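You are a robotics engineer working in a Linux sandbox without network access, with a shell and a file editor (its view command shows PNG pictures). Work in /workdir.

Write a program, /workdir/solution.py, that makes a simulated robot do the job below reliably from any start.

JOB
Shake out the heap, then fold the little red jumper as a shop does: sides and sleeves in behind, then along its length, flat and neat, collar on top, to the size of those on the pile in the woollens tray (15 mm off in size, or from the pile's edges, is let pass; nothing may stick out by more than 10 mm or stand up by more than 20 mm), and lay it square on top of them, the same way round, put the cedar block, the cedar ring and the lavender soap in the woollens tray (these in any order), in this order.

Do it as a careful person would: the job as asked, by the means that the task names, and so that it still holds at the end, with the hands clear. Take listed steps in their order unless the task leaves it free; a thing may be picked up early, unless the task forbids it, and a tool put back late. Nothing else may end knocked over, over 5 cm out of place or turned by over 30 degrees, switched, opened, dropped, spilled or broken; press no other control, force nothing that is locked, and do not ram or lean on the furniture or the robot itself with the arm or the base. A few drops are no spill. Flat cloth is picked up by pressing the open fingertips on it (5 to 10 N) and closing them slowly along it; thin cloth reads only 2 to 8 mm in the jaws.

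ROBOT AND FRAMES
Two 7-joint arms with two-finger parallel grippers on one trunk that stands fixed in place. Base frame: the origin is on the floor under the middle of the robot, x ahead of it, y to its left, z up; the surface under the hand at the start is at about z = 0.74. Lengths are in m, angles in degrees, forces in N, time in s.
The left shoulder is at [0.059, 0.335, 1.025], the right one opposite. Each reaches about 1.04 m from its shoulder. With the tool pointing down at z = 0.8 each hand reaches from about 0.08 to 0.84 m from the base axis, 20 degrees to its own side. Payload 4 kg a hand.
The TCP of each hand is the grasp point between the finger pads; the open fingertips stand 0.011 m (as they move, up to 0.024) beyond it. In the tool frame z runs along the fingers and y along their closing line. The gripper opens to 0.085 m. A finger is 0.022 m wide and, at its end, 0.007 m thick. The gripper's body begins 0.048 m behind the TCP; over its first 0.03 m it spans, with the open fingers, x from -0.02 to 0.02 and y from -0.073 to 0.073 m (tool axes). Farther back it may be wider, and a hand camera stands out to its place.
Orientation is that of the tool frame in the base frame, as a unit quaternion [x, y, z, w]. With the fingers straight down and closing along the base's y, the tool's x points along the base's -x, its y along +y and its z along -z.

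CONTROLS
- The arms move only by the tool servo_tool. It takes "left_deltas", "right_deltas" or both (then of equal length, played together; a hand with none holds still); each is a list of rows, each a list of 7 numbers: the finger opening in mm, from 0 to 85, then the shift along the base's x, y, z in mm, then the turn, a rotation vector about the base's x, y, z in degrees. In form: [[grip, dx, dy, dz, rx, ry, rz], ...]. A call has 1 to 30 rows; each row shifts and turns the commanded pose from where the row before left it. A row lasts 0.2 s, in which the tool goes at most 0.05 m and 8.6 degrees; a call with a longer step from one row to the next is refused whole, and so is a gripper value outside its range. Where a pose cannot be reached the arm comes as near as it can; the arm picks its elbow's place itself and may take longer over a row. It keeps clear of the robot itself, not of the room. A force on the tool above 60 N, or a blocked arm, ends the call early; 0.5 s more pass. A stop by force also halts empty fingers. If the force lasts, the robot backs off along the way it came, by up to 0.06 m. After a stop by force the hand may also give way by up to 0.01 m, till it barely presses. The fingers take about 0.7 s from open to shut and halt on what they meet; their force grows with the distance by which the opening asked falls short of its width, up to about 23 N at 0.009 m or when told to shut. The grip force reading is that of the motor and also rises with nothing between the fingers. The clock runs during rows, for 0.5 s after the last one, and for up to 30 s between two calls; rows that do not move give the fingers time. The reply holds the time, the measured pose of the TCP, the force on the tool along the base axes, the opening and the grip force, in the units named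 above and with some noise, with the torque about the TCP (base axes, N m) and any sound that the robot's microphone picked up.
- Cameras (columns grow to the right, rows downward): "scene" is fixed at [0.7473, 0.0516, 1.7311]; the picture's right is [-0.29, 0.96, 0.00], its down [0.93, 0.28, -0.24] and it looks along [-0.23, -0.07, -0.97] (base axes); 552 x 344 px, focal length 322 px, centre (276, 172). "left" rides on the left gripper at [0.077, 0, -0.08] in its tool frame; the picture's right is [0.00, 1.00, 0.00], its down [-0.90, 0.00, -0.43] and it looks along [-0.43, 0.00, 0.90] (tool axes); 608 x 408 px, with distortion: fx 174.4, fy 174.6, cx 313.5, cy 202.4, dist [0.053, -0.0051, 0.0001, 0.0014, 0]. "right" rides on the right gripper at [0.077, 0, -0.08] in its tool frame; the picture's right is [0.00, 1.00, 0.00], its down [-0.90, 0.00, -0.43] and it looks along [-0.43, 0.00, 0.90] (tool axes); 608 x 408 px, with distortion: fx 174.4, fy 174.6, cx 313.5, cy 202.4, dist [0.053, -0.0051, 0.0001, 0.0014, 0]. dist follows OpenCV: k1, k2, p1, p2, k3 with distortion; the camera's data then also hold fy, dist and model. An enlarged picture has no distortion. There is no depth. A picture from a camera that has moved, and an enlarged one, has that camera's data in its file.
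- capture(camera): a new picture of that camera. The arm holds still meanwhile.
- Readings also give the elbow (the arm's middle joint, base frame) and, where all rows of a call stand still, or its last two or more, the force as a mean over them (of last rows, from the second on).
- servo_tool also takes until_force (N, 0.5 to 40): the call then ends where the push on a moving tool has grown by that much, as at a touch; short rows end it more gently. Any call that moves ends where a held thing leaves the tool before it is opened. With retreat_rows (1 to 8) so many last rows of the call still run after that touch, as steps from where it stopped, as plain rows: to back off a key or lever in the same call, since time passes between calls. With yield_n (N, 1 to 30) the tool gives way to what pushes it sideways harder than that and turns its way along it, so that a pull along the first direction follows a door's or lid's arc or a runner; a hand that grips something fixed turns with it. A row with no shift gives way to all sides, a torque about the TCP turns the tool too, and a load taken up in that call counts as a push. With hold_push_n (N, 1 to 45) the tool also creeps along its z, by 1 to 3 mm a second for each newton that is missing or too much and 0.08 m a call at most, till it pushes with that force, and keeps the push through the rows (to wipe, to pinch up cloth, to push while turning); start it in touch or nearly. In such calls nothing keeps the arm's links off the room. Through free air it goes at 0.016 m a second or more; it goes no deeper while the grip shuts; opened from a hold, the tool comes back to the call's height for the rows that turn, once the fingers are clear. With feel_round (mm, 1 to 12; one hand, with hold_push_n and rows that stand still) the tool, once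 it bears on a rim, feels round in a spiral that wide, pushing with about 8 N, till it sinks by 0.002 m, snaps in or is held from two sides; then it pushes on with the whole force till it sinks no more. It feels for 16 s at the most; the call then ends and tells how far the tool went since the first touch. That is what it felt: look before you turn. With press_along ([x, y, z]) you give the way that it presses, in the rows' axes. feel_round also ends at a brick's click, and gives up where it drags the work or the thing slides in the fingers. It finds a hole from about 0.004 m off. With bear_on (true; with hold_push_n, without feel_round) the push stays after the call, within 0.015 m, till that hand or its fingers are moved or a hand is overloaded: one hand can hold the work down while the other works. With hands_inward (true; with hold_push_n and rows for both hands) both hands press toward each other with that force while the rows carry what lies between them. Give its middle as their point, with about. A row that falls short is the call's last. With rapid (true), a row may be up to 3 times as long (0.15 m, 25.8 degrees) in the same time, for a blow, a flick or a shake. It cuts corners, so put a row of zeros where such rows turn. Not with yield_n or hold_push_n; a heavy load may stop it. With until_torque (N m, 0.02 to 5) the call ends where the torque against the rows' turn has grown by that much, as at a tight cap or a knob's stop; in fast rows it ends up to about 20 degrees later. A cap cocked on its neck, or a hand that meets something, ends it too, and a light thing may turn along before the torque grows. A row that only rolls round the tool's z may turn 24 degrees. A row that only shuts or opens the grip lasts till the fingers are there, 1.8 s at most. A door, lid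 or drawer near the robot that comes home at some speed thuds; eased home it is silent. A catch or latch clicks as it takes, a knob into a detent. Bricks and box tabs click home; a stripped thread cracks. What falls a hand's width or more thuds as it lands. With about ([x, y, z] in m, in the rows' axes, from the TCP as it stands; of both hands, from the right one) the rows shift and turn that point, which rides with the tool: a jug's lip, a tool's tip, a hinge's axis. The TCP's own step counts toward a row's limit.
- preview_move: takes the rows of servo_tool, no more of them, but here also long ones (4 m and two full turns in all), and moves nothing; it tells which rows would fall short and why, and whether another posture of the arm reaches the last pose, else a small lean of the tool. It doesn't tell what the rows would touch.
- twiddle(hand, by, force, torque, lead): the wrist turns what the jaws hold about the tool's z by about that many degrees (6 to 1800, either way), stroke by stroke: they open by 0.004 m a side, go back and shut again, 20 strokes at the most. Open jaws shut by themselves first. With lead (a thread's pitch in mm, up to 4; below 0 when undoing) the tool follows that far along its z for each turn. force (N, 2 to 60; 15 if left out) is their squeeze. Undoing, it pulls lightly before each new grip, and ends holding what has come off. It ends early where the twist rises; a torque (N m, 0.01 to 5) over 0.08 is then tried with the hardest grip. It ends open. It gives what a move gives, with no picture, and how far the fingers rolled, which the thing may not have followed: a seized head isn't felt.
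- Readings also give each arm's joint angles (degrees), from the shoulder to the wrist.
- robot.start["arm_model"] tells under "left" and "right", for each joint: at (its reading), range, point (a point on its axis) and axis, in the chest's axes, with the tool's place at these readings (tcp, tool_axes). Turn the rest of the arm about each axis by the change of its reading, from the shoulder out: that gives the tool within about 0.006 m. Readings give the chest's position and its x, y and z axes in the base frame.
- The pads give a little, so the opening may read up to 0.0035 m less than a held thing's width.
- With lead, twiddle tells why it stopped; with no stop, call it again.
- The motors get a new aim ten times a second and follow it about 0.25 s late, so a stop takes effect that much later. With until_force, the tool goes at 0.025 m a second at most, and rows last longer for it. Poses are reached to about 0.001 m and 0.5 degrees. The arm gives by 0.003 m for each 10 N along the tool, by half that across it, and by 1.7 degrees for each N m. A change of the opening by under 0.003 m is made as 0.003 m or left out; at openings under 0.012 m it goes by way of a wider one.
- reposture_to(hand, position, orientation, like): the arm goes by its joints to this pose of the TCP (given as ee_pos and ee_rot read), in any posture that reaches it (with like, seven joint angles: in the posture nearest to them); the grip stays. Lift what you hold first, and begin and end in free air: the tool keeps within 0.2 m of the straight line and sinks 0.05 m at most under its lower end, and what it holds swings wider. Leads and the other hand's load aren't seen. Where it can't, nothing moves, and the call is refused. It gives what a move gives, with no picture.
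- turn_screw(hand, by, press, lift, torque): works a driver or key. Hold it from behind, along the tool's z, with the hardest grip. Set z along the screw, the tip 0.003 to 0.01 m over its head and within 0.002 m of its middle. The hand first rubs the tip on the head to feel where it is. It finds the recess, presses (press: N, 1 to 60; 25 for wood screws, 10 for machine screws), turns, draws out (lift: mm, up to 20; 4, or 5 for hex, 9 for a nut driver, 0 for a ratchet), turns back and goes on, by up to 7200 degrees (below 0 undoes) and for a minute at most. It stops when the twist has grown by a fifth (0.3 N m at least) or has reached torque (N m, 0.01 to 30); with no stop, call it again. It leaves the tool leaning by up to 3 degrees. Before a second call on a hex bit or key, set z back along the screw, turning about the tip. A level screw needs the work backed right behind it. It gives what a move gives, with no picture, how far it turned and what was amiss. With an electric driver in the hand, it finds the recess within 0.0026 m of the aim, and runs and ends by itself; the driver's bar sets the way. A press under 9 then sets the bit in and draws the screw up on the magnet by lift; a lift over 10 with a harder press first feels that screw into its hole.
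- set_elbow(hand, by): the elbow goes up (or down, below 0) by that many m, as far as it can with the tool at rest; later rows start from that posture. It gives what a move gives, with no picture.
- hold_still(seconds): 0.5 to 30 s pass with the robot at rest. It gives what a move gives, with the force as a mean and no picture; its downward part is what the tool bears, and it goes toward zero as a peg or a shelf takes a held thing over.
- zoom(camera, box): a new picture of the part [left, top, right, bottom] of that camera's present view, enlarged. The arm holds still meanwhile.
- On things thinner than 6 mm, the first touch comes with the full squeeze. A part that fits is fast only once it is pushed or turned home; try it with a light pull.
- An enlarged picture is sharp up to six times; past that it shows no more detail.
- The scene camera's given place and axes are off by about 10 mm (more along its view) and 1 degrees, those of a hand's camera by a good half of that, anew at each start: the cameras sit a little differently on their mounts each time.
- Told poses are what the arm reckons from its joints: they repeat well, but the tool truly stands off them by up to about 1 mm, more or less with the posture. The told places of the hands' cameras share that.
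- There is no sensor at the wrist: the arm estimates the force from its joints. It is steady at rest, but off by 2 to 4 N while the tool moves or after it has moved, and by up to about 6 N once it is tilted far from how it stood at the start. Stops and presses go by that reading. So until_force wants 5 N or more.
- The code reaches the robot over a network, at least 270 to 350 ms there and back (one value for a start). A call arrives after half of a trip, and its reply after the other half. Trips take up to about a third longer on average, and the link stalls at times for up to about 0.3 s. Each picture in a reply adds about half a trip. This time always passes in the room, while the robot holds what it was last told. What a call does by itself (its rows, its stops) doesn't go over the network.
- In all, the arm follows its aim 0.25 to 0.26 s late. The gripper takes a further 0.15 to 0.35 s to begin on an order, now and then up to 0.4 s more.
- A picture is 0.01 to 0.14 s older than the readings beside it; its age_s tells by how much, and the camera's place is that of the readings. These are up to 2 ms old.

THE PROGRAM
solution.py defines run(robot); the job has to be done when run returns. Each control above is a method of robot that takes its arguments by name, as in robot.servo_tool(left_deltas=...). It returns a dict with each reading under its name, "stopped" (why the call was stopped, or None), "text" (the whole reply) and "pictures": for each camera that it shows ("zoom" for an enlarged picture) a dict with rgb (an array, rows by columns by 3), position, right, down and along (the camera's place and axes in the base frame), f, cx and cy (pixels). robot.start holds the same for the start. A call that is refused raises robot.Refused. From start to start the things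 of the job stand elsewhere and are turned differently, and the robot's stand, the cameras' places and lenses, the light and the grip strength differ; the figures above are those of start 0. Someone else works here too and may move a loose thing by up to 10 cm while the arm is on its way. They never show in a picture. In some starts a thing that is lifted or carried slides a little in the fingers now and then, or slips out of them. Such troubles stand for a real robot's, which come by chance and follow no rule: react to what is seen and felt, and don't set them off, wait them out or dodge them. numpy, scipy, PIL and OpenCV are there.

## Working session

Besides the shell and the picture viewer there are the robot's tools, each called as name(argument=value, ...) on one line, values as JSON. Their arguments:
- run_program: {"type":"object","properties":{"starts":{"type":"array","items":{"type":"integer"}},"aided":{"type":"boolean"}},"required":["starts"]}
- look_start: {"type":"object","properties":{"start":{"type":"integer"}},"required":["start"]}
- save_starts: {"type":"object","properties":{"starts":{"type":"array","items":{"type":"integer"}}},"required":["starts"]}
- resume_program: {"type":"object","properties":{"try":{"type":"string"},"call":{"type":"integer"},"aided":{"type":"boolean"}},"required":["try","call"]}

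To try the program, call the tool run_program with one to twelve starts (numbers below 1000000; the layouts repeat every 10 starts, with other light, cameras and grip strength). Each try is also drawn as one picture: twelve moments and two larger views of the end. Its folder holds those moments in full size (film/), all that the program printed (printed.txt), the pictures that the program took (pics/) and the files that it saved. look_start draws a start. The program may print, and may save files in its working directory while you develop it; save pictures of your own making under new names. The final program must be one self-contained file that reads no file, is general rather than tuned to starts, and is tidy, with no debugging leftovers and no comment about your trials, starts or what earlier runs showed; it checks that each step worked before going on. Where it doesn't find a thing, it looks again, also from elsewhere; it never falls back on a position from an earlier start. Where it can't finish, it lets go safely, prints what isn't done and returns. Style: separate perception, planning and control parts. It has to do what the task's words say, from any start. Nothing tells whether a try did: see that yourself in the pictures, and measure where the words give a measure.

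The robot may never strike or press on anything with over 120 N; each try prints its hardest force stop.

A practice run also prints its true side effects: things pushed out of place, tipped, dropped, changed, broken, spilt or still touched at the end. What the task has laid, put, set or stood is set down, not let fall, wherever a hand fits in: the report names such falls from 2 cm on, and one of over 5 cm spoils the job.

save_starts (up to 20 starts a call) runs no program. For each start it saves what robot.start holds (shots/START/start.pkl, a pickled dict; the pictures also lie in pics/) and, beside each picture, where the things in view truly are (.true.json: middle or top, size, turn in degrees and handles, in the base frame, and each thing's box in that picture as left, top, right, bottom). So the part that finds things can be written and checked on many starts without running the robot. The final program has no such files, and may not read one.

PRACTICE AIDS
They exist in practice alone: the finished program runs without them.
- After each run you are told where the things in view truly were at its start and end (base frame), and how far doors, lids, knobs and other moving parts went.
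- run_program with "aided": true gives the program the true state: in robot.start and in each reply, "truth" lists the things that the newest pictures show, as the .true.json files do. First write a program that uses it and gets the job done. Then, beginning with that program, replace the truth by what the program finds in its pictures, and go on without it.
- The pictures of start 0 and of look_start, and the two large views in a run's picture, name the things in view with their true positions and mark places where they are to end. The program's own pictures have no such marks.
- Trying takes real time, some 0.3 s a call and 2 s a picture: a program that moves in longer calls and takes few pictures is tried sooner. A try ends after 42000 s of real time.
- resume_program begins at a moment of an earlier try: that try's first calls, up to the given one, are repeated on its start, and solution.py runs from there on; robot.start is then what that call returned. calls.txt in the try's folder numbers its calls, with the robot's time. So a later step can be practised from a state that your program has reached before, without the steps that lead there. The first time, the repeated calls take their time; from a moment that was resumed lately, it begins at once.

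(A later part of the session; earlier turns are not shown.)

```bash
cd /workdir/dev; cat src/60_job.py; cat build.sh devwrap.py var.py e5.py
```

```text
# --------------------------------------------------------------------- job

class Job:
    """The steps of the job, each checked by a look or by the fingers."""

    HANG_AT = {"left": np.array([0.42, -0.41]), "right": np.array([0.42, -0.28])}
    CUFF_HANG = 0.66     # only from a cuff does the jumper hang this long

    def __init__(self, robot):
        self.arms = Arms(robot)
        self.tray = self.pile = None

    # --- getting ready

    def get_ready(self):
        """Brings the arms into their working posture and finds how their cameras sit."""
        arms = self.arms
        views = [(hand, View(arms.reply["pictures"][hand])) for hand in HANDS]
        for hand in ("right", "left"):
            arms.reposture(hand, Aim(np.array([0.44, 0.33 * SIDE[hand], 1.08]), tool(0)))
        for hand in HANDS:
            side = SIDE[hand]
            for pos, rot in (([0.58, 0.08 * side, 1.12], tool(0, 10)), ([0.62, 0.10 * side, 1.0], tool(-90 * side, 15)),
                             ([0.62, 0.05 * side, 0.93], tool(0, 15)), ([0.60, 0.0, 0.98], tool(90 * side, 15, 0))):
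                arms.go(Step({hand: Aim(np.array(pos), rot)}, BRISK))
                views.append((hand, arms.look(hand)))
            arms.go(Step({hand: Aim(np.array([0.40, 0.38 * side, 1.1]), tool(0))}, BRISK))
        arms.mount.update(calibrate([(hand, thing) for hand, view in views for thing in find_things(view)]))

    def measure_pile(self):
        arms = self.arms
        for x, y in ((0.37, 0.02), (0.37, -0.03), (0.40, 0.07), (0.33, 0.0)):
            arms.go(Step({"left": Aim(np.array([x, y, 1.12]), tool(0), 85)}, BRISK))
            view = arms.look("left")
            self.tray = find_tray(view)
            self.pile = self.tray and find_pile(view, self.tray)
            if self.pile:
                return
        raise Setback("the pile in the tray wasn't found")

    def see_cloth(self, around, closer=True):
        """The jumper from above, with the left hand out of the way."""
        arms = self.arms
        aims = {"left": REST, "right": over(around)}
        away = {hand: aim for hand, aim in aims.items() if norm(arms.pos(hand) - aim.pos) > 0.005}
        if away:
            arms.go(Step(away, FAST))
        for hand, aim in aims.items():
            arms.reposture(hand, aim)
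        cloth = Cloth(arms.look("right"))
        if cloth.area < 0.008:
            raise Setback("the jumper isn't in view")
        if not closer:
            return cloth
        margin = [above(xy + shift, 0) for xy in cloth.outline()[::5] for shift in (-0.025, 0.025)]
        return Cloth(arms.look_closer("right", cloth.view, margin))

    def take(self, pinches, *before, inward=None):
        """Pinches till every hand holds cloth, each time wider, deeper and farther in."""
        for _ in range(3):
            empty = self.arms.pinch(pinches, *before)
            print('pinch', {h: (p.opening, round(self.arms.width(h), 1), self.arms.force(h)[2]) for h, p in pinches.items()})
            if not empty:
                return
            before = let_go({hand: self.arms.aim[hand] for hand in empty}, 40)
            pinches = {hand: replace(p, xy=p.xy + (0.007 * inward[hand] if inward else 0), floor=p.floor - 0.001,
                                     opening=min(80, p.opening + 14)) for hand, p in pinches.items() if hand in empty}
        raise Setback("the fingers don't get hold of the cloth")

    def carry(self, hands, *steps):
        """A move with cloth in these hands."""
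        self.arms.go(*steps)
        if not all(self.arms.holds(hand) for hand in hands):
            raise Setback("the cloth slipped out of the fingers")

    # --- shaking out

    def grab_heap(self):
        arms = self.arms
        for height in (0.022, 0.008, -0.002):
            cloth = self.see_cloth([0.47, -0.36], closer=False)
            depth = cv2.distanceTransform(cloth.mask.astype(np.uint8), cv2.DIST_L2, 3)
            xy = cloth.plan.points(depth > 0.8 * depth.max()).mean(0) + getattr(self, 'jitter', 0)
            rot = pinch_tool("left", xy, -65, 15)
            arms.go(Step({"right": SIDE_WATCH["right"]}, FAST), Step(single("left", xy, 0.16, rot, 85), FAST),
                    Step(single("left", xy, 0.08, rot), EASY))
            arms.move(Step(single("left", xy, height, rot), 0.03))
            arms.move(pause(["left"], 1, 0))
            if arms.holds("left"):
                return "left"
            arms.go(*let_go({"left": arms.aim["left"]}, 85, 0.12))
        raise Setback("the fingers don't get hold of the heap")

    def hang(self, hand, height, shakes, *first):
        """Lifts the jumper by one hand and shakes it; returns how long it hangs."""
        arms, other, xy = self.arms, OTHER[hand], self.HANG_AT[hand]
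        rot = tool(-65, 75) if hand == "left" else tool(45, 70)

        def at(h, speed=FAST):
            return Step(single(hand, xy, h, rot), speed)

        shake = [pause([hand], 1), at(height - 0.11), pause([hand], 1), at(height)] * shakes
        self.carry([hand], *first, Step({**at(height).aims, other: SIDE_WATCH[other]}, 0.1), *shake, pause([hand], 2))
        for _ in range(3):
            lowest = lowest_height(arms.look(other), xy)
            print('lowest', lowest, 'L', lowest and height - lowest)
            if lowest is not None and (lowest > 0.02 or height > 0.77):
                return height - lowest
            height = height - 0.2 if lowest is None else 0.79
            self.carry([hand], at(height), pause([hand], 2))
        raise Setback("the hanging jumper isn't in view")

    def pinch_lowest(self, hand, length):
        """Drags the hanging jumper's lowest end out on the table; the other hand pinches it there."""
        arms, other, xy = self.arms, OTHER[hand], self.HANG_AT[hand]
        way, rot = np.array([0.0, SIDE[hand]]), arms.aim[hand].rot
        low = tool(-65, 25) if hand == "left" else tool(45, 20)
        self.carry([hand], Step(single(hand, xy, length, rot), BRISK),
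                   Step(single(hand, xy + 0.18 * way, max(length - 0.18, 0.1), low if length < 0.55 else rot), 0.06))
        end, pointing = trailing_end(arms.look(other), -way)
        print('end', end, pointing)
        camera = 90 * SIDE[hand] + np.clip(wrap(pointing + 90 * SIDE[hand]), -35, 35)
        self.take({other: Pinch(end, pinch_tool(other, end, camera, 18), 70)},
                  inward={other: heading(pointing + 180)})

    def find_cuffs(self):
        """Hands the jumper to and fro by its lowest point, till each hand holds a cuff."""
        arms = self.arms
        hand = self.grab_heap()
        length = self.hang(hand, 0.56, 2, Step(raised({hand: arms.aim[hand]}, 0.1), 0.06))
        for _ in range(4):
            self.pinch_lowest(hand, length)
            if length > self.CUFF_HANG:
                return length
            old, hand = hand, OTHER[hand]
            lifted = raised({hand: arms.aim[hand]}, 0.06)
            length = self.hang(hand, 0.79, 0, Step({old: Aim(grip=85)}), Step(lifted, rows=2),
                               Step({old: Aim(arms.pos(old) + [0, 0.06 * SIDE[old], 0.08]), **raised(lifted, 0.06)}, BRISK))
        raise Setback("the cuffs weren't found")

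    def lay_by_cuffs(self, span):
        """Stretches the sleeves, shakes the body down and lays it out with the hem toward the robot."""
        arms = self.arms

        def spread(x, height, span):
            return pair([x, -0.15 - span / 2], height, span, lean=12 - 25 * height, pitch=50 * height)

        low = min(HANDS, key=lambda hand: arms.pos(hand)[2])
        self.carry(HANDS, Step(raised({low: arms.aim[low]}, 0.1), BRISK), Step(spread(0.40, 0.40, span - 0.05), 0.09))
        arms.move(Step(spread(0.40, 0.40, span + 0.07), 0.005), until_force=5)
        span = arms.tips("left")[1] - arms.tips("right")[1] - 0.008
        print('span', span)
        if not all(arms.holds(hand) for hand in HANDS):
            raise Setback("a cuff slipped out of the fingers")
        laid = spread(0.55, 0.03, span)
        self.carry(HANDS, Step(spread(0.40, 0.40, span)), Step(spread(0.38, 0.31, span), FAST), pause(HANDS, 1),
                   Step(spread(0.36, 0.40, span), FAST), pause(HANDS, 1),
                   Step(spread(0.27, 0.28, span), 0.06), Step(laid, 0.05))
        arms.go(*let_go(laid, 50, 0.075))
        return np.array([0.45, -0.15 - span / 2])

    def lay_by_hem(self, around):
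        """Lifts the jumper by the corners of its hem and draws it out flat, the hem toward the robot."""
        hem = find_hem(self.see_cloth(around), 0)
        print('hem', hem)
        if not hem:
            raise Setback("the hem doesn't show")
        frame, width = hem
        span, opening = width - 0.034, getattr(self, 'opening', 44)
        places = {hand: frame.world([SIDE[hand] * span / 2, opening / 2000 - 0.008]) for hand in HANDS}
        self.take({hand: Pinch(xy, pinch_tool(hand, xy, frame.angle - 90 * SIDE[hand], 10), opening)
                   for hand, xy in places.items()}, inward={hand: heading(frame.angle) for hand in HANDS})
        span = min(span, HEM_WIDTH - 0.034) + 0.002
        laid = pair([0.275, -0.39], 0.012, span, lean=12, pitch=25)
        self.carry(HANDS, Step(pair(frame.world([0, 0.05]), 0.1, span, frame.angle + 90, 20), 0.06),
                   Step(pair([0.52, -0.41], 0.54, span, lean=25, pitch=35), 0.09), pause(HANDS, 1),
                   Step(pair([0.53, -0.41], 0.46, span, lean=25, pitch=35), FAST), pause(HANDS, 1),
                   Step(pair([0.68, -0.39], 0.52, span, lean=30, pitch=45), BRISK), pause(HANDS, 1),
                   Step(pair([0.66, -0.39], 0.38, span, lean=28, pitch=35), 0.06), Step(laid, 0.055))
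        self.arms.go(*let_go(laid))
        return np.array([0.48, -0.39])

    def take_shoulders(self, cloth, frame):
        opening, pinches, inward = getattr(self, 'opening', 44), {}, {}
        for hand in HANDS:
            u = 0.092 * SIDE[hand]
            out = frame.angle + SHOULDER_SLOPE * SIDE[hand]
            start = frame.world([u, shoulder_line(u)]) - 0.04 * heading(out)
            found = cloth.edge(start, heading(out), 0.07)
            print('shoulder edge', hand, found - 0.04)
            xy = start + ((found if found < 0.07 else 0.04) + 0.007 - opening / 2000) * heading(out)
            pinches[hand] = Pinch(xy, pinch_tool(hand, xy, out - 90 * SIDE[hand], 10), opening)
            inward[hand] = -heading(out)
        self.take(pinches, inward=inward)
        left, right = (self.arms.tips(hand)[:2] for hand in HANDS)
        return (left + right) / 2, norm(left - right)

    def lay_by_shoulders(self, middle, span):
        """Lifts the jumper by its shoulders and draws it out flat, the collar toward the robot."""
        twist, span = getattr(self, 'twist', 0), span + 0.004
        laid = pair([0.30, -0.39], 0.012, span, lean=15, pitch=25, twist=twist - 15)
        self.carry(HANDS, Step(pair(middle - [0.02, 0], 0.1, span, lean=28), 0.06),
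                   Step(pair([0.5, -0.39], 0.47, span, lean=28, pitch=28), 0.08), pause(HANDS, 1),
                   Step(pair([0.51, -0.39], 0.39, span, lean=28, pitch=28), FAST), pause(HANDS, 1),
                   Step(pair([0.53, -0.39], 0.47, span, lean=28, pitch=28), FAST), pause(HANDS, 1),
                   Step(pair([0.67, -0.39], 0.38, span, lean=28, pitch=35, twist=twist), 0.06), pause(HANDS, 1),
                   Step(laid, 0.05))
        self.arms.go(*let_go(laid))
        return np.array([0.46, -0.39])
#!/bin/bash
# usage: build.sh [experiment.py]   (with the development wrapper);  build.sh final
cd /workdir/dev
if [ "$1" = final ]; then cat src/*.py > ../solution.py; else cat src/*.py var.py $1 devwrap.py > ../solution.py; fi

# ---- development wrapper
import time as _time, builtins as _b, traceback as _tb
_LOG=open('log.txt','w')
np.set_printoptions(precision=3, suppress=True, linewidth=200)
def print(*a,**k): _b.print(*a,file=_LOG,flush=True)
class _Proxy:
    def __init__(s,r): s._r=r; s.start=r.start; s.Refused=r.Refused; s.n=0; s.truth={}; s._t(r.start); s.t0=_time.time()
    def _t(s,o):
        T=o.get('truth')
        if T:
            for t in (T['things'] if isinstance(T,dict) else T):
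                if t['name'] not in s.truth or 'folded' not in t['name'] or t['centre'][2]>0.77: s.truth[t['name']]=t
    def __getattr__(s,name):
        def f(**kw):
            t=_time.time(); o=getattr(s._r,name)(**kw); s.n+=1; s._t(o)
            if name in('capture','zoom'):
                j=s.truth.get('little red jumper') if o.get('truth') else None
                print(f"[{s.n}] {name} {kw['camera']}", *( ['T',str(j['own_corners']).replace(' ',''),j['neck'],j['lies_open'],j['top_z']] if j and name=='capture' else []))
            elif name=='preview_move': print(f"[{s.n}] preview",o['text'])
            else:
                n=len(kw.get('left_deltas') or kw.get('right_deltas') or [])
                hs=[h for h in HANDS if h+'_deltas' in kw or kw.get('hand')==h] or HANDS
                print(f"[{s.n}] {name[:5]} n{n}{'r' if kw.get('rapid') else ''} {_time.time()-t:.0f}s t={o['time_s']}",*[f"{h[0].upper()}{np.round(o[h+'_ee_pos'],3).tolist()} w{1000*o[h+'_width']:.1f} F{o[h+'_wrist_force']} q{np.round(o[h+'_joint angles']).astype(int).tolist()}".replace(', ',',') for h in hs])
                extra=[l for l in o['text'].split('\n') if l and not l.startswith(('time_s','left_','right_','chest','right joints allow','left joints allow','truth'))]
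                if extra: print('     text:',' | '.join(extra)[:300])
            return o
        return f
_run=run
_play0=Arms._play
def _play1(s,poses,touching,options):
    e=_play0(s,poses,touching,options)
    if e=='fell short': print('     SHORT',{h:(a.pos,round(norm(s._stride(a,Aim(*s.measured(h)))[1]),1)) for h,a in poses[-1].items()})
    return e
Arms._play=_play1
def run(robot):
    p=_Proxy(robot)
    try: _run(p)
    except Exception: print(_tb.format_exc()); _b.print('EXC',_tb.format_exc().strip().split('\n')[-1])
    print('real',round(_time.time()-p.t0))

VAR={322.0: 0, 391.9: 1, 301.6: 2, 297.3: 3, 387.3: 4, 308.5: 5, 295.2: 6, 401.3: 7, 342.0: 8, 303.6: 9, 415.2: 10, 457.0: 11, 384.5: 12, 288.3: 13, 472.6: 18, 327.2: 15, 398.6: 16, 269.2: 17, 441.4: 19}

def variant(robot, n):
    T=robot.truth; return VAR.get(round(robot.start['pictures']['scene']['f'],1),0)%n
def flip(job,*p):
    try: _flip(job,*p)
    except Setback as e: print('FLIP FAILED',e); job.arms.move(*let_go({'right':job.arms.aim['right']}))
def _flip(job,P,out,Q,opening=30,arc=0.04,mode='u',tilt=0,drop=0.010,bite=0.007):
    """right hand: pinch at edge point P (outward azimuth out), carry it to Q."""
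    a=job.arms; n=heading(out)
    if mode=='u':
        xy=P+(bite-opening/2000)*n; cam=out+90
        cam=cam if abs(wrap(cam))<=100 else cam+180
        rot=pinch_tool('right',xy,wrap(cam)); end=Rotation.from_rotvec(np.radians(tilt)*np.r_[n[1],-n[0],0])*rot
    elif mode=='v':
        xy=P-0.008*n; cam=wrap(out+180); cam=cam if abs(cam)<=125 else wrap(out)
        rot=tool(cam,min(tilt,22),out+180); end=tool(cam,min(tilt,22),out)
    else:
        xy=P; cam=wrap(out,180); rot=end=pinch_tool('right',xy,cam)
    job.take({'right':Pinch(xy,rot,opening)},inward={'right':-n})
    steps=[]
    for k in (1,2,3,4):
        t=k/4; c=(1-np.cos(np.pi*t))/2
        r=Rotation.from_rotvec((end*rot.inv()).as_rotvec()*t)*rot
        steps.append(Step(single('right',xy+(Q-xy)*c,drop*t+arc*np.sin(np.pi*t),r),0.04))
    a.go(*steps); print('   carried w',a.width('right'))
    a.go(*let_go(steps[-1].aims,24))
def run(robot):
    job=Job(robot); a=job.arms; k=variant(robot,12); print('variant',k)
    job.opening=(44,32,54)[k%3]; job.twist=0 if k<10 else (45 if k==10 else -40)
    job.jitter=np.random.default_rng(k).uniform(-.02,.02,2)
    job.get_ready(); job.measure_pile(); print(job.pile,job.tray,a.mount)
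    L=job.find_cuffs()
    c=job.lay_by_cuffs(L); c=job.lay_by_hem(c)
    cloth=job.see_cloth(c); hem=find_hem(cloth,0); print('hem',hem)
    frame=hem[0] if hem else Frame(np.array([0.265,-0.39]),0)
    c=job.lay_by_shoulders(*job.take_shoulders(cloth,frame))
    cloth=job.see_cloth(c); hem=find_hem(cloth,180); print('hem',hem)
    J=lambda:robot.truth['little red jumper']
    def truth_frame():
        o=np.array(J()['own_corners'])[:,:2]; neck=np.array(J()['neck'])[:2]
        return Frame(neck-0.356*heading(180),180)
    F=hem[0] if hem else truth_frame(); W=0.086
    def ends(s):
        o=F.local(np.array(J()['own_corners'])); i=0 if (o[3,0]>o[2,0])==(s>0) else 1
        return o[i],o[3-i]
    def hem_op(s,m):
        v=0.06 if m==3 else 0.014 if m!=2 else 0.008
        e=cloth.edge(F.world([0,v]),heading(F.angle+90*s),0.145); e=e if e<0.145 else 0.13
        print('hem op',s,m,e)
        flip(job,F.world([s*e,v]),F.angle+90*s,F.world([s*(0.16-e+0.014),v]),(30,30,30,30,44,22)[m],0.035,'v' if m==2 else 'u',(0,28,22,0,15,15)[m])
    def sleeve_op(s,m):
        if m==0:
            u,v=ends(s)[1]; out=F.angle+s*55; P=F.world([u,v])
        elif m in(1,2):
            v=(0.24,0.17)[m-1]; uv=F.local(cloth.points); u=s*(s*uv[np.abs(uv[:,1]-v)<0.004,0]).max(); out=F.angle+90*s; P=F.world([u,v])
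        else: return
        print('sleeve op',s,m,u,v)
        flip(job,P,out,F.world([s*(2*W+0.014)-u,v]),36,0.8*(abs(u)-W),'u',20,0.014)
    def cuff_op(s):
        cuff,head=ends(s); d=F.world(cuff)-F.world(head); print('cuff op',s,cuff,head)
        flip(job,F.world(cuff)-0.012*unit(d),azimuth(d),F.world([-s*0.02,0.05]),66,0.12,'c',0,0.02)
    for s in (1,-1):
        m=(k+(s<0)*2)%4
        if m<3: sleeve_op(s,m); cloth=job.see_cloth(c)
        cuff_op(s); cloth=job.see_cloth(c)
        if m==3: sleeve_op(s,1); cloth=job.see_cloth(c)
        hem_op(s,(k//2+(s<0)*3)%6); cloth=job.see_cloth(c)
    # length fold
    P={}
    for h in HANDS:
        u=-SIDE[h]*0.068; e=cloth.edge(F.world([u,0.27]),heading(F.angle),0.1); xy=F.world([u,0.27+e+0.007-0.02])
        P[h]=Pinch(xy,pinch_tool(h,xy,F.angle+90*SIDE[h],22),40)
    job.take(P,inward={h:-heading(F.angle) for h in HANDS})
    v0=F.local((P['left'].xy+P['right'].xy)/2)[1]; v1=COLLAR_TIP-v0+0.012; steps=[]
    for t in np.linspace(0,1,7)[1:]:
        steps.append(Step(pair(F.world([0,v0+(v1-v0)*(1-np.cos(np.pi*t))/2]),0.018*t+0.12*np.sin(np.pi*t),0.138,F.angle-90,26,pitch=25-25*t),0.04))
    job.carry(HANDS,*steps); a.go(*let_go(steps[-1].aims,26))
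    cloth=job.see_cloth([0.5,-0.39])
    # transfer
    P={}; m=k%3
    for h in HANDS:
        s=-SIDE[h]
        if m==0:
            xy=F.world([s*0.066,0.028]); P[h]=Pinch(xy,pinch_tool(h,xy,F.angle+90*SIDE[h],24),72,-0.001)
        elif m==1:
            e=cloth.edge(F.world([0,0.045]),heading(F.angle+90*s),0.11); xy=F.world([s*(e-0.014),0.045]); P[h]=Pinch(xy,pinch_tool(h,xy,F.angle+180),44,-0.001)
        else:
            xy=F.world([s*0.066,0.026]); P[h]=Pinch(xy,pinch_tool(h,xy,F.angle+180-45*SIDE[h],20),84,-0.001)
    job.take(P)
    span=norm(a.tips('left')-a.tips('right')); G=job.pile.frame; tw=(0,80,45)[m]; ln=(26,12,22)[m]; vg=0.088-(0.028,0.045,0.026)[m]
    print('span',span)
    job.carry(HANDS,Step(pair(F.world([0,0.08]),0.12,span,F.angle-90,ln,twist=tw),0.04),Step(pair(F.world([0,0.15]),0.25,span,F.angle-90,ln,twist=tw),0.04),
        Step(pair(G.world([0,-0.095]),0.25,span,G.angle+90,ln,twist=tw),0.045),pause(HANDS,2))
    a.look_closer('scene',View(robot.start['pictures']['scene']),[above(G.world(p),z) for p in((.15,.15),(-.15,-.2),(.15,-.2),(-.15,.15)) for z in (0,.25)])
    laid=pair(G.world([0,vg]),PILE_TOP+0.012,span,G.angle+90,ln,twist=tw)
    job.carry(HANDS,Step(pair(G.world([0,-0.092]),PILE_TOP+0.088+vg,span,G.angle+90,ln,twist=tw),0.03),Step(pair(G.world([0,0.0]),PILE_TOP+0.085,span,G.angle+90,ln,twist=tw),0.03),Step(laid,0.025))
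    a.go(*let_go(laid,50,0.08),Step({'right':Aim(np.array([0.42,-0.3,1.05]),tool(0)),'left':Aim(np.r_[G.world([0.05,-0.07]),1.05],tool(0),85)},BRISK))
    v=a.look('left'); a.look_closer('left',v,[above(p,0.04) for p in job.tray.corners()])
    a.go(Step({'left':Aim(np.r_[G.world([0.1,0.0]),0.93],tool(-90,45),85)},BRISK)); a.look('left')
```

```bash
cd /workdir/dev; cat src/15_things.py src/17_tray.py; cat mock.py; cat t1.py tops.py mont.py kin.py
```

```text
def tints(plan):
    """How much redder and how much bluer than the table each cell is."""
    logs = np.log(cv2.GaussianBlur(plan.rgb, (0, 0), 1.0) + 4)
    red, blue = logs[..., 0] - logs[..., 1], logs[..., 2] - logs[..., 1]
    pale = plan.seen & (np.abs(red) < 0.17) & (logs[..., 1] > np.log(45))
    if not pale.any():
        return red, blue
    return red - np.median(red[pale]), blue - np.median(blue[pale])


@dataclass
class Thing:
    """A small thing: its middle on the table and the azimuth of its long side."""
    name: str
    xy: np.ndarray
    angle: float
    pixel: np.ndarray
    view: View


THING_SIZE = {"cedar block": (0.045, 0.028, 0.020), "cedar ring": (0.037, 0.037, 0.017),
              "lavender soap": (0.050, 0.032, 0.020)}
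THING_MIDDLE = 0.0095
ROUNDING = 0.003     # what the rounded edges take off the outline


def silhouette(plan, name, xy, angle, floor):
    """The cells that a small thing would cover if it lay there."""
    length, width, height = np.array(THING_SIZE[name]) - ROUNDING
    if name == "cedar ring":
        outline = length / 2 * heading(np.arange(0, 360, 15)).T
    else:
        outline = np.array([[1, 1], [1, -1], [-1, -1], [-1, 1]]) * [width / 2, length / 2]
    eye, level = plan.view.position[:2], plan.view.position[2] - TABLE
    points = np.vstack([eye + (Frame(xy, angle).world(outline) - eye) * (level - plan.height) / (level - z)
                        for z in (floor + ROUNDING / 2, floor + ROUNDING / 2 + height)])
    cells = np.round(16 * (plan.frame.local(points) - plan.corner) / plan.step).astype(np.int32)
    return cv2.fillConvexPoly(np.zeros(plan.seen.shape, np.uint8), cv2.convexHull(cells), 1, shift=4) > 0


def find_things(view, x_range=(0.5, 0.92), y_range=(-0.45, 0.3), floor=0.0):
    """The small things that this view shows whole."""
    plan = Plan(view, BASE, y_range, x_range, floor + THING_MIDDLE)
    red, blue = tints(plan)
    lit = plan.seen & (plan.rgb.max(-1) > 26)
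    things = []
    for names, mask in ((["lavender soap"], blue > 0.2), (["cedar block", "cedar ring"], red > 0.33)):
        count, labels, stats, _ = cv2.connectedComponentsWithStats(opened(lit & mask, 2).astype(np.uint8))
        for label in range(1, count):
            left, top, columns, rows, area = stats[label]
            if not 500 < area < 3800:
                continue
            u, v = plan.corner + np.array([left + columns / 2, top + rows / 2]) * plan.step
            patch = Plan(view, BASE, (u - 0.05, u + 0.05), (v - 0.05, v + 0.05), plan.height)
            solid = ndimage.binary_fill_holes(plan.sample(labels == label, BASE.world(patch.uv)) > 0.5)
            if not patch.seen[grown(solid, 3)].all():
                continue
            xy = patch.points(solid).mean(0)
            fits = []
            for name in names:
                for angle in [0] if name == "cedar ring" else range(0, 180, 3):
                    shape = silhouette(patch, name, xy, angle, floor)
                    fits.append(((shape & solid).sum() / (shape | solid).sum(), name, angle))
            fit, name, angle = max(fits)
            if fit > 0.78:
                things.append(Thing(name, xy, angle, view.project(above(xy, plan.height))[0], view))
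    return things


def calibrate(sightings):
    """How each hand camera sits on its mount, from (hand, thing) sightings out of several poses."""
    places, groups = [], []
    for _, thing in sightings:
        near = [i for i, place in enumerate(places) if norm(place - thing.xy) < 0.033]
        groups.append(near[0] if near else len(places))
        if not near:
            places.append(thing.xy)
    spread = np.tile([0.009] * 3 + [0.004] * 3, 2)

    def misfit(x):
        mounts = dict(zip(HANDS, x[:12].reshape(2, 6)))
        misses = [View(thing.view.picture, mounts[hand]).on_plane([thing.pixel], THING_MIDDLE)[0]
                  - x[12:].reshape(-1, 2)[group] for (hand, thing), group in zip(sightings, groups)]
        return np.r_[np.ravel(misses) / 0.0007, 0.5 * x[:12] / spread]

    fit = least_squares(misfit, np.r_[np.zeros(12), np.ravel(places)], loss="soft_l1", x_scale=0.005)
    fit = least_squares(misfit, fit.x, loss="cauchy", f_scale=1.5, x_scale=0.005)
    return dict(zip(HANDS, fit.x[:12].reshape(2, 6)))


@dataclass
class Box:
    """A rectangle on the table; its size is given along u and along v of its frame."""
    frame: Frame
    size: np.ndarray

    def corners(self, margin=0.0):
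        return self.frame.world(np.array([[1, 1], [1, -1], [-1, -1], [-1, 1]]) * (self.size / 2 + margin))


def fit_box(plan, mask, near=0.0):
    """The rectangle that the mask's sides follow, its v axis within 45 degrees of `near`."""
    outline = max(cv2.findContours(mask.astype(np.uint8), cv2.RETR_EXTERNAL, cv2.CHAIN_APPROX_NONE)[0], key=len)
    points = plan.world(outline[:, 0])
    angle = near + wrap(-cv2.minAreaRect(outline)[2] - near + plan.frame.angle, 90)
    uv = Frame(np.zeros(2), angle).local(points)

    def gaps(x):
        return (np.abs(Frame(x[:2], x[2]).local(points)) - x[3:] / 2).max(1) / 0.001

    fit = least_squares(gaps, [*plan.points(mask).mean(0), angle, *np.ptp(uv, axis=0)],
                        loss="soft_l1", x_scale=[0.01, 0.01, 5, 0.01, 0.01]).x
    return Box(Frame(fit[:2], fit[2]), fit[3:] + plan.step)


TRAY_RIM, TRAY_FLOOR, TRAY_WALL = 0.022, 0.005, 0.006
PILE_TOP, PILE_EDGE = 0.056, 0.04


def wood_mask(plan):
    red, blue = tints(plan)
    return plan.seen & (red > 0.1) & (red < 0.5) & (blue < -0.25)


def find_tray(view):
    """The tray's rim, or None."""
    plan = Plan(view, BASE, (-0.2, 0.245), (0.245, 0.66), TRAY_RIM)
    wood = largest(opened(closed(wood_mask(plan), 3), 1))
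    if wood.sum() * plan.step ** 2 < 0.012:
        return None
    hull = cv2.convexHull(np.argwhere(wood)[:, ::-1].astype(np.int32))
    tray = fit_box(plan, cv2.fillConvexPoly(np.zeros(wood.shape, np.uint8), hull, 1) > 0)
    return tray if np.all((tray.size > 0.24) & (tray.size < 0.32)) else None


def find_pile(view, tray):
    """The top jumper of the pile, or None."""
    plan = Plan(view, tray.frame, (-0.2, 0.2), (-0.2, 0.2), PILE_EDGE)
    rim = view.on_plane(view.project([above(xy, TRAY_RIM) for xy in tray.corners(-0.003)]), PILE_EDGE)
    cells = np.round((plan.frame.local(rim) - plan.corner) / plan.step).astype(np.int32)
    inside = cv2.fillConvexPoly(np.zeros(plan.seen.shape, np.uint8), cells, 1) > 0
    red, _ = tints(plan)
    green = plan.rgb[..., 1]
    middle = np.linalg.norm(plan.uv, axis=-1) < 0.04
    knit = inside & (red < 0.6 * np.median(red[middle]) + 0.4 * np.percentile(red[inside], 75))
    knit &= green > 0.45 * np.median(green[middle])
    knit = largest(opened(ndimage.binary_fill_holes(closed(opened(knit, 2), 4)), 8))
    if not knit.any():
        return None
    pile = fit_box(plan, knit)
    return pile if np.all((pile.size > 0.15) & (pile.size < 0.22)) else None
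import sys,os,pickle,numpy as np,cv2,importlib.util
sys.path.insert(0,'/workdir/dev')
from kin import Kin
from scipy.spatial.transform import Rotation as Rot
HALF=np.array([[0,0],[.1285,0],[.15,.18],[.16,.03],[.21,.03],[.215,.22],[.128,.316],[.061,.352],[.047,.369],[0,.356]])
BODY=np.vstack([HALF,HALF[::-1]*[-1,1]])
TH=np.array([[0,0],[.1285,0],[.14,.1],[.25,.18],[.38,.18],[.38,.21],[0,.206]]); TLAY=np.vstack([TH,TH[::-1]*[-1,1]])
class Mock:
    class Refused(Exception): pass
    def __init__(s,n=0):
        s.start=pickle.load(open(f'/workdir/shots/{n}/start.pkl','rb'))
        s.K={h:Kin(s.start['arm_model'][h]) for h in('left','right')}; s.q={h:s.K[h].at.copy() for h in s.K}; s.g={h:85 for h in s.K}; s.t=0; s.stage=0; s.awake=0
    def pose(s,h): x,R,_,_=s.K[h].fk(s.q[h]); return x,Rot.from_matrix(R)
    def out(s,**k):
        o={'stopped':None,'text':'','time_s':round(s.t,1),'pictures':{}}
        for h in s.K:
            p,r=s.pose(h); o.update({h+'_ee_pos':p.round(4).tolist(),h+'_ee_rot':r.as_quat().tolist(),h+'_width':max(s.g[h],5)/1000,h+'_wrist_force':[0,0,0],h+'_joint angles':np.degrees(s.q[h]).round().tolist()})
        o.update(k); return o
    def reposture_to(s,hand,position,orientation,like=None):
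        q=L=np.radians(like)
        for _ in range(8): q,e=s.K[hand].ik(np.array(position),Rot.from_quat(orientation),q+0.3*(L-q))
        s.q[hand]=q; assert e<2e-3,e; s.t+=4; return s.out()
    def hold_still(s,seconds): s.t+=seconds; return s.out()
    def servo_tool(s,rapid=False,**kw):
        both=max(s.g.values())==0; held=min(s.g.values())==0
        for h in s.K:
            rows=kw.get(h+'_deltas')
            if not rows: continue
            assert len(rows)<=30; p,r=s.pose(h); n=len(rows)
            for w in rows:
                k=3 if rapid else 1
                assert np.linalg.norm(w[1:4])<=50*k and np.linalg.norm(w[4:])<=8.6*k and 0<=w[0]<=85,w
                p=p+np.array(w[1:4])/1000; r=Rot.from_rotvec(w[4:],degrees=True)*r; s.g[h]=w[0]
                s.q[h],e=s.K[h].ik(p,r,s.q[h])
                if e>3e-3: print('unreach',h,p.round(3),round(e,3),np.degrees(s.q[h]).round())
                if kw.get('until_force') and len(kw)>2 and w is rows[len(rows)*2//3]: break
        if both and min(s.g.values())>0: s.stage+=1
        s.t+=0.85+0.2*n
        if held or min(s.g.values())==0: s.awake+=0.85+0.2*n
        return s.out(stopped='force' if kw.get('until_force') else None)
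    def frame(s): return sol.Frame(np.array([[.33,-.52],[.265,-.39],[.63,-.39]][min(s.stage,3)-1]),[0,0,180][min(s.stage,3)-1])
    def cam(s,c):
        cam=dict(s.start['pictures'][c])
        if c!='scene':
            p,r=s.pose(c); cam.update(position=p+r.apply([.077,0,-.08]),right=r.apply([0,1,0]),down=r.apply([-.903,0,-.43]),along=r.apply([-.43,0,.903]))
        im=np.full_like(cam['rgb'],150); held=[h for h in s.K if s.g[h]<10]; v=sol.View(cam)
        if s.stage:
            B=TLAY if s.stage==1 else BODY
            B=np.vstack([np.linspace(a,b,10) for a,b in zip(B,np.roll(B,-1,0))])
            cv2.fillPoly(im,[np.clip(v.project([sol.above(x,.004) for x in s.frame().world(B)]),-3000,3000).round().astype(np.int32)],(120,40,20))
        else:
            if held:
                h=held[0]; p=s.pose(h)[0]; L=0.72 if h=='right' else .38; sg=1 if h=='right' else -1; z=p[2]-np.linspace(0,L-.03,60)
                P=np.c_[np.full(60,p[0]),p[1]+sg*np.maximum(.74-z,0),np.maximum(z,.745)]
            else: P=np.c_[np.full(60,.46),np.linspace(-.4,-.25,60),np.full(60,.76)]
            for u,x in zip(v.project(P),P):
                if np.abs(u).max()<2000: cv2.circle(im,tuple(map(int,u)),int(cam['f']*(.03 if held else .08)/np.linalg.norm(x-cam['position'])),(120,40,20),-1)
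        cam['rgb']=im; return cam
    def truth(s):
        F=s.frame(); w=lambda uv:[*F.world(uv).round(3).tolist(),.745]
        return [{'name':'little red jumper','own_corners':[w([.185,.03]),w([-.185,.03]),w([-.153,.3]),w([.153,.3])],'neck':w([0,.356]),'lies_open':1,'top_z':.75}]
    def capture(s,camera): s.t+=.5; return s.out(pictures={camera:s.cam(camera)},truth=s.truth())
    def zoom(s,camera,box): s.t+=.5; return s.out(pictures={'zoom':s.cam(camera)},truth=s.truth())
if __name__=='__main__':
    os.chdir('/tmp'); sp=importlib.util.spec_from_file_location('sol','/workdir/solution.py'); sol=importlib.util.module_from_spec(sp); sys.modules['sol']=sol; sp.loader.exec_module(sol)
    sol.find_tray=lambda v:sol.Box(sol.Frame(np.array([.42,.05]),2),np.array([.27,.29]))
    sol.find_pile=lambda v,t:sol.Box(sol.Frame(np.array([.44,.02]),2),np.array([.171,.176]))
    m=Mock(int(sys.argv[1]) if len(sys.argv)>1 else 0); sol.run(m); print('awake',m.awake)
    if len(sys.argv)<3: print(open('log.txt').read())
import sys,glob,pickle,json,importlib.util,time
sys.path.insert(0,'/workdir/dev')
import numpy as np,cv2
from util import load
exec(''.join(open(f).read() for f in sorted(glob.glob('/workdir/dev/src/*.py'))))
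np.set_printoptions(precision=1, suppress=True, linewidth=200)
def truth(s):
    T=json.load(open(glob.glob(f'/workdir/shots/{s}/pics/*scene.true.json')[0])); T=T['things'] if isinstance(T,dict) else T
    out={}
    for f in glob.glob(f'/workdir/shots/{s}/pics/*.true.json'):
        T=json.load(open(f)); T=T['things'] if isinstance(T,dict) else T
        for t in T:
            if 'folded' not in t['name'] or t['centre'][2]>0.77: out[t['name']]=t
    return out
import sys,glob,os
from util import *
# usage: tops.py OUT cols res  files...
def top(f,res,box=(0.2,0.78,-0.72,-0.1)):
    c=load(f); im=rect(c,*box,res,0.745,0.1,1.0)
    g=im[im[:,:,2]>im[:,:,1]*1.5]
    k=min(2.5,190/max(np.percentile(g[:,2],90),1)) if len(g) else 1
    im=np.clip(im*k,0,255).astype(np.uint8)
    cv2.putText(im,f.split('/')[-3][2:]+' '+os.path.basename(f)[:3],(30,im.shape[0]-6),0,0.45,(255,0,0),1); return im
def sheet(ims,cols,out):
    while len(ims)%cols: ims.append(np.zeros_like(ims[0]))
    cv2.imwrite(out,np.vstack([np.hstack(ims[k:k+cols]) for k in range(0,len(ims),cols)]))
if __name__=='__main__':
    box=eval(os.environ.get('BOX','(0.2,0.78,-0.72,-0.1)'))
    sheet([top(f,float(sys.argv[3]),box) for f in sys.argv[4:]],int(sys.argv[2]),sys.argv[1])
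import sys,cv2,numpy as np,os
out=sys.argv[1]; cols=int(sys.argv[2]); W=int(sys.argv[3]); fs=sys.argv[4:]
H=int(W*0.67); ims=[]
for f in fs:
    im=cv2.imread(f); k=min(W/im.shape[1],H/im.shape[0]); im=cv2.resize(im,None,fx=k,fy=k,interpolation=cv2.INTER_AREA if k<1 else cv2.INTER_CUBIC)
    c=np.zeros((H,W,3),np.uint8); c[:min(H,im.shape[0]),:min(W,im.shape[1])]=im[:H,:W]
    cv2.putText(c,os.path.basename(f)[:-4],(4,14),0,0.45,(0,255,0),1); ims.append(c)
while len(ims)%cols: ims.append(np.zeros((H,W,3),np.uint8))
cv2.imwrite(out,np.vstack([np.hstack(ims[k:k+cols]) for k in range(0,len(ims),cols)]))
import numpy as np, pickle
from scipy.spatial.transform import Rotation as Rot
class Kin:
    def __init__(s,m,chest=(0,0,1.0248)):
        s.at=np.radians(m['at']); s.rng=np.radians(m['range']); s.p=np.array(m['point'])+chest; s.a=np.array(m['axis']); s.a/=np.linalg.norm(s.a,axis=1)[:,None]
        s.tcp=np.array(m['tcp'])+chest; s.R=np.array(m['tool_axes']).T
    def fk(s,q):
        R=np.eye(3); t=np.zeros(3); P=[];A=[]
        Rs=Rot.from_rotvec(s.a*(q-s.at)[:,None]).as_matrix()
        for i in range(7):
            P.append(R@s.p[i]+t); A.append(R@s.a[i])
            t=t+R@(s.p[i]-Rs[i]@s.p[i]); R=R@Rs[i]
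        return R@s.tcp+t,R@s.R,np.array(P),np.array(A)
    def ik(s,p,r,q=None,it=100):
        q=s.at.copy() if q is None else q.copy(); Rm=r.as_matrix()
        for _ in range(it):
            x,R,P,A=s.fk(q); e=np.r_[p-x,0.3*Rot.from_matrix(Rm@R.T).as_rotvec()]
            if np.linalg.norm(e)<3e-4: break
            J=np.vstack([np.cross(A,x-P).T,0.3*A.T])
            dq=J.T@np.linalg.solve(J@J.T+1e-3*np.eye(6),e); dq*=min(1,0.3/np.abs(dq).max())
            q=np.clip(q+dq,s.rng[:,0],s.rng[:,1])
        return q,np.linalg.norm(e)
S=pickle.load(open('/workdir/shots/0/start.pkl','rb'))
K={h:Kin(S['arm_model'][h]) for h in ('left','right')}
if __name__=='__main__':
    from lib0 import tool
    k=K['left']; print(np.linalg.norm(np.diff(k.p,axis=0),axis=1), np.linalg.norm(k.p[5]-k.p[3]),np.linalg.norm(k.p[3]-k.p[1]))
    sh=k.p[1]
    print('min tilt for left at z=.745');
    ys=np.arange(-0.1,-0.66,-0.05); print('     ',' '.join(f'{y:5.2f}' for y in ys))
    for x in np.arange(0.3,0.8,0.05):
        row=[]
        for y in ys:
            az=np.degrees(np.arctan2(y-sh[1],x-sh[0])); ok=-1
            for t in range(0,85,5):
                w=np.array([x,y,0.745])-tool(0,t,az).apply([0,0,0.3095])
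                if np.linalg.norm(w-sh)<0.725: ok=t;break
            row.append(ok)
        print(f'{x:.2f} ',' '.join(f'{v:5d}' for v in row))
```

```bash
cd /workdir; ls; ls runs* 2>/dev/null | head -50; ls -d */006_start7 006_start7 2>/dev/null; nproc; free -g
```

```text
dev
pics
runs
shots
solution.py
start0
002_start0
003_start0
003_start1
003_start2
003_start3
003_start4
003_start5
003_start6
003_start7
003_start8
003_start9
004_start0
004_start1
004_start2
004_start3
004_start4
004_start5
004_start6
004_start8
005_start0
005_start1
005_start11
005_start13
005_start14
005_start16
005_start3
005_start4
006_start0
006_start1
006_start10
006_start11
006_start2
006_start3
006_start4
006_start5
006_start6
006_start7
006_start8
006_start9
007_start7
008_start0
runs/006_start7
2
               total        used        free      shared  buff/cache   available
Mem:               3           0           3           0           0           3
Swap:              0           0           0
```

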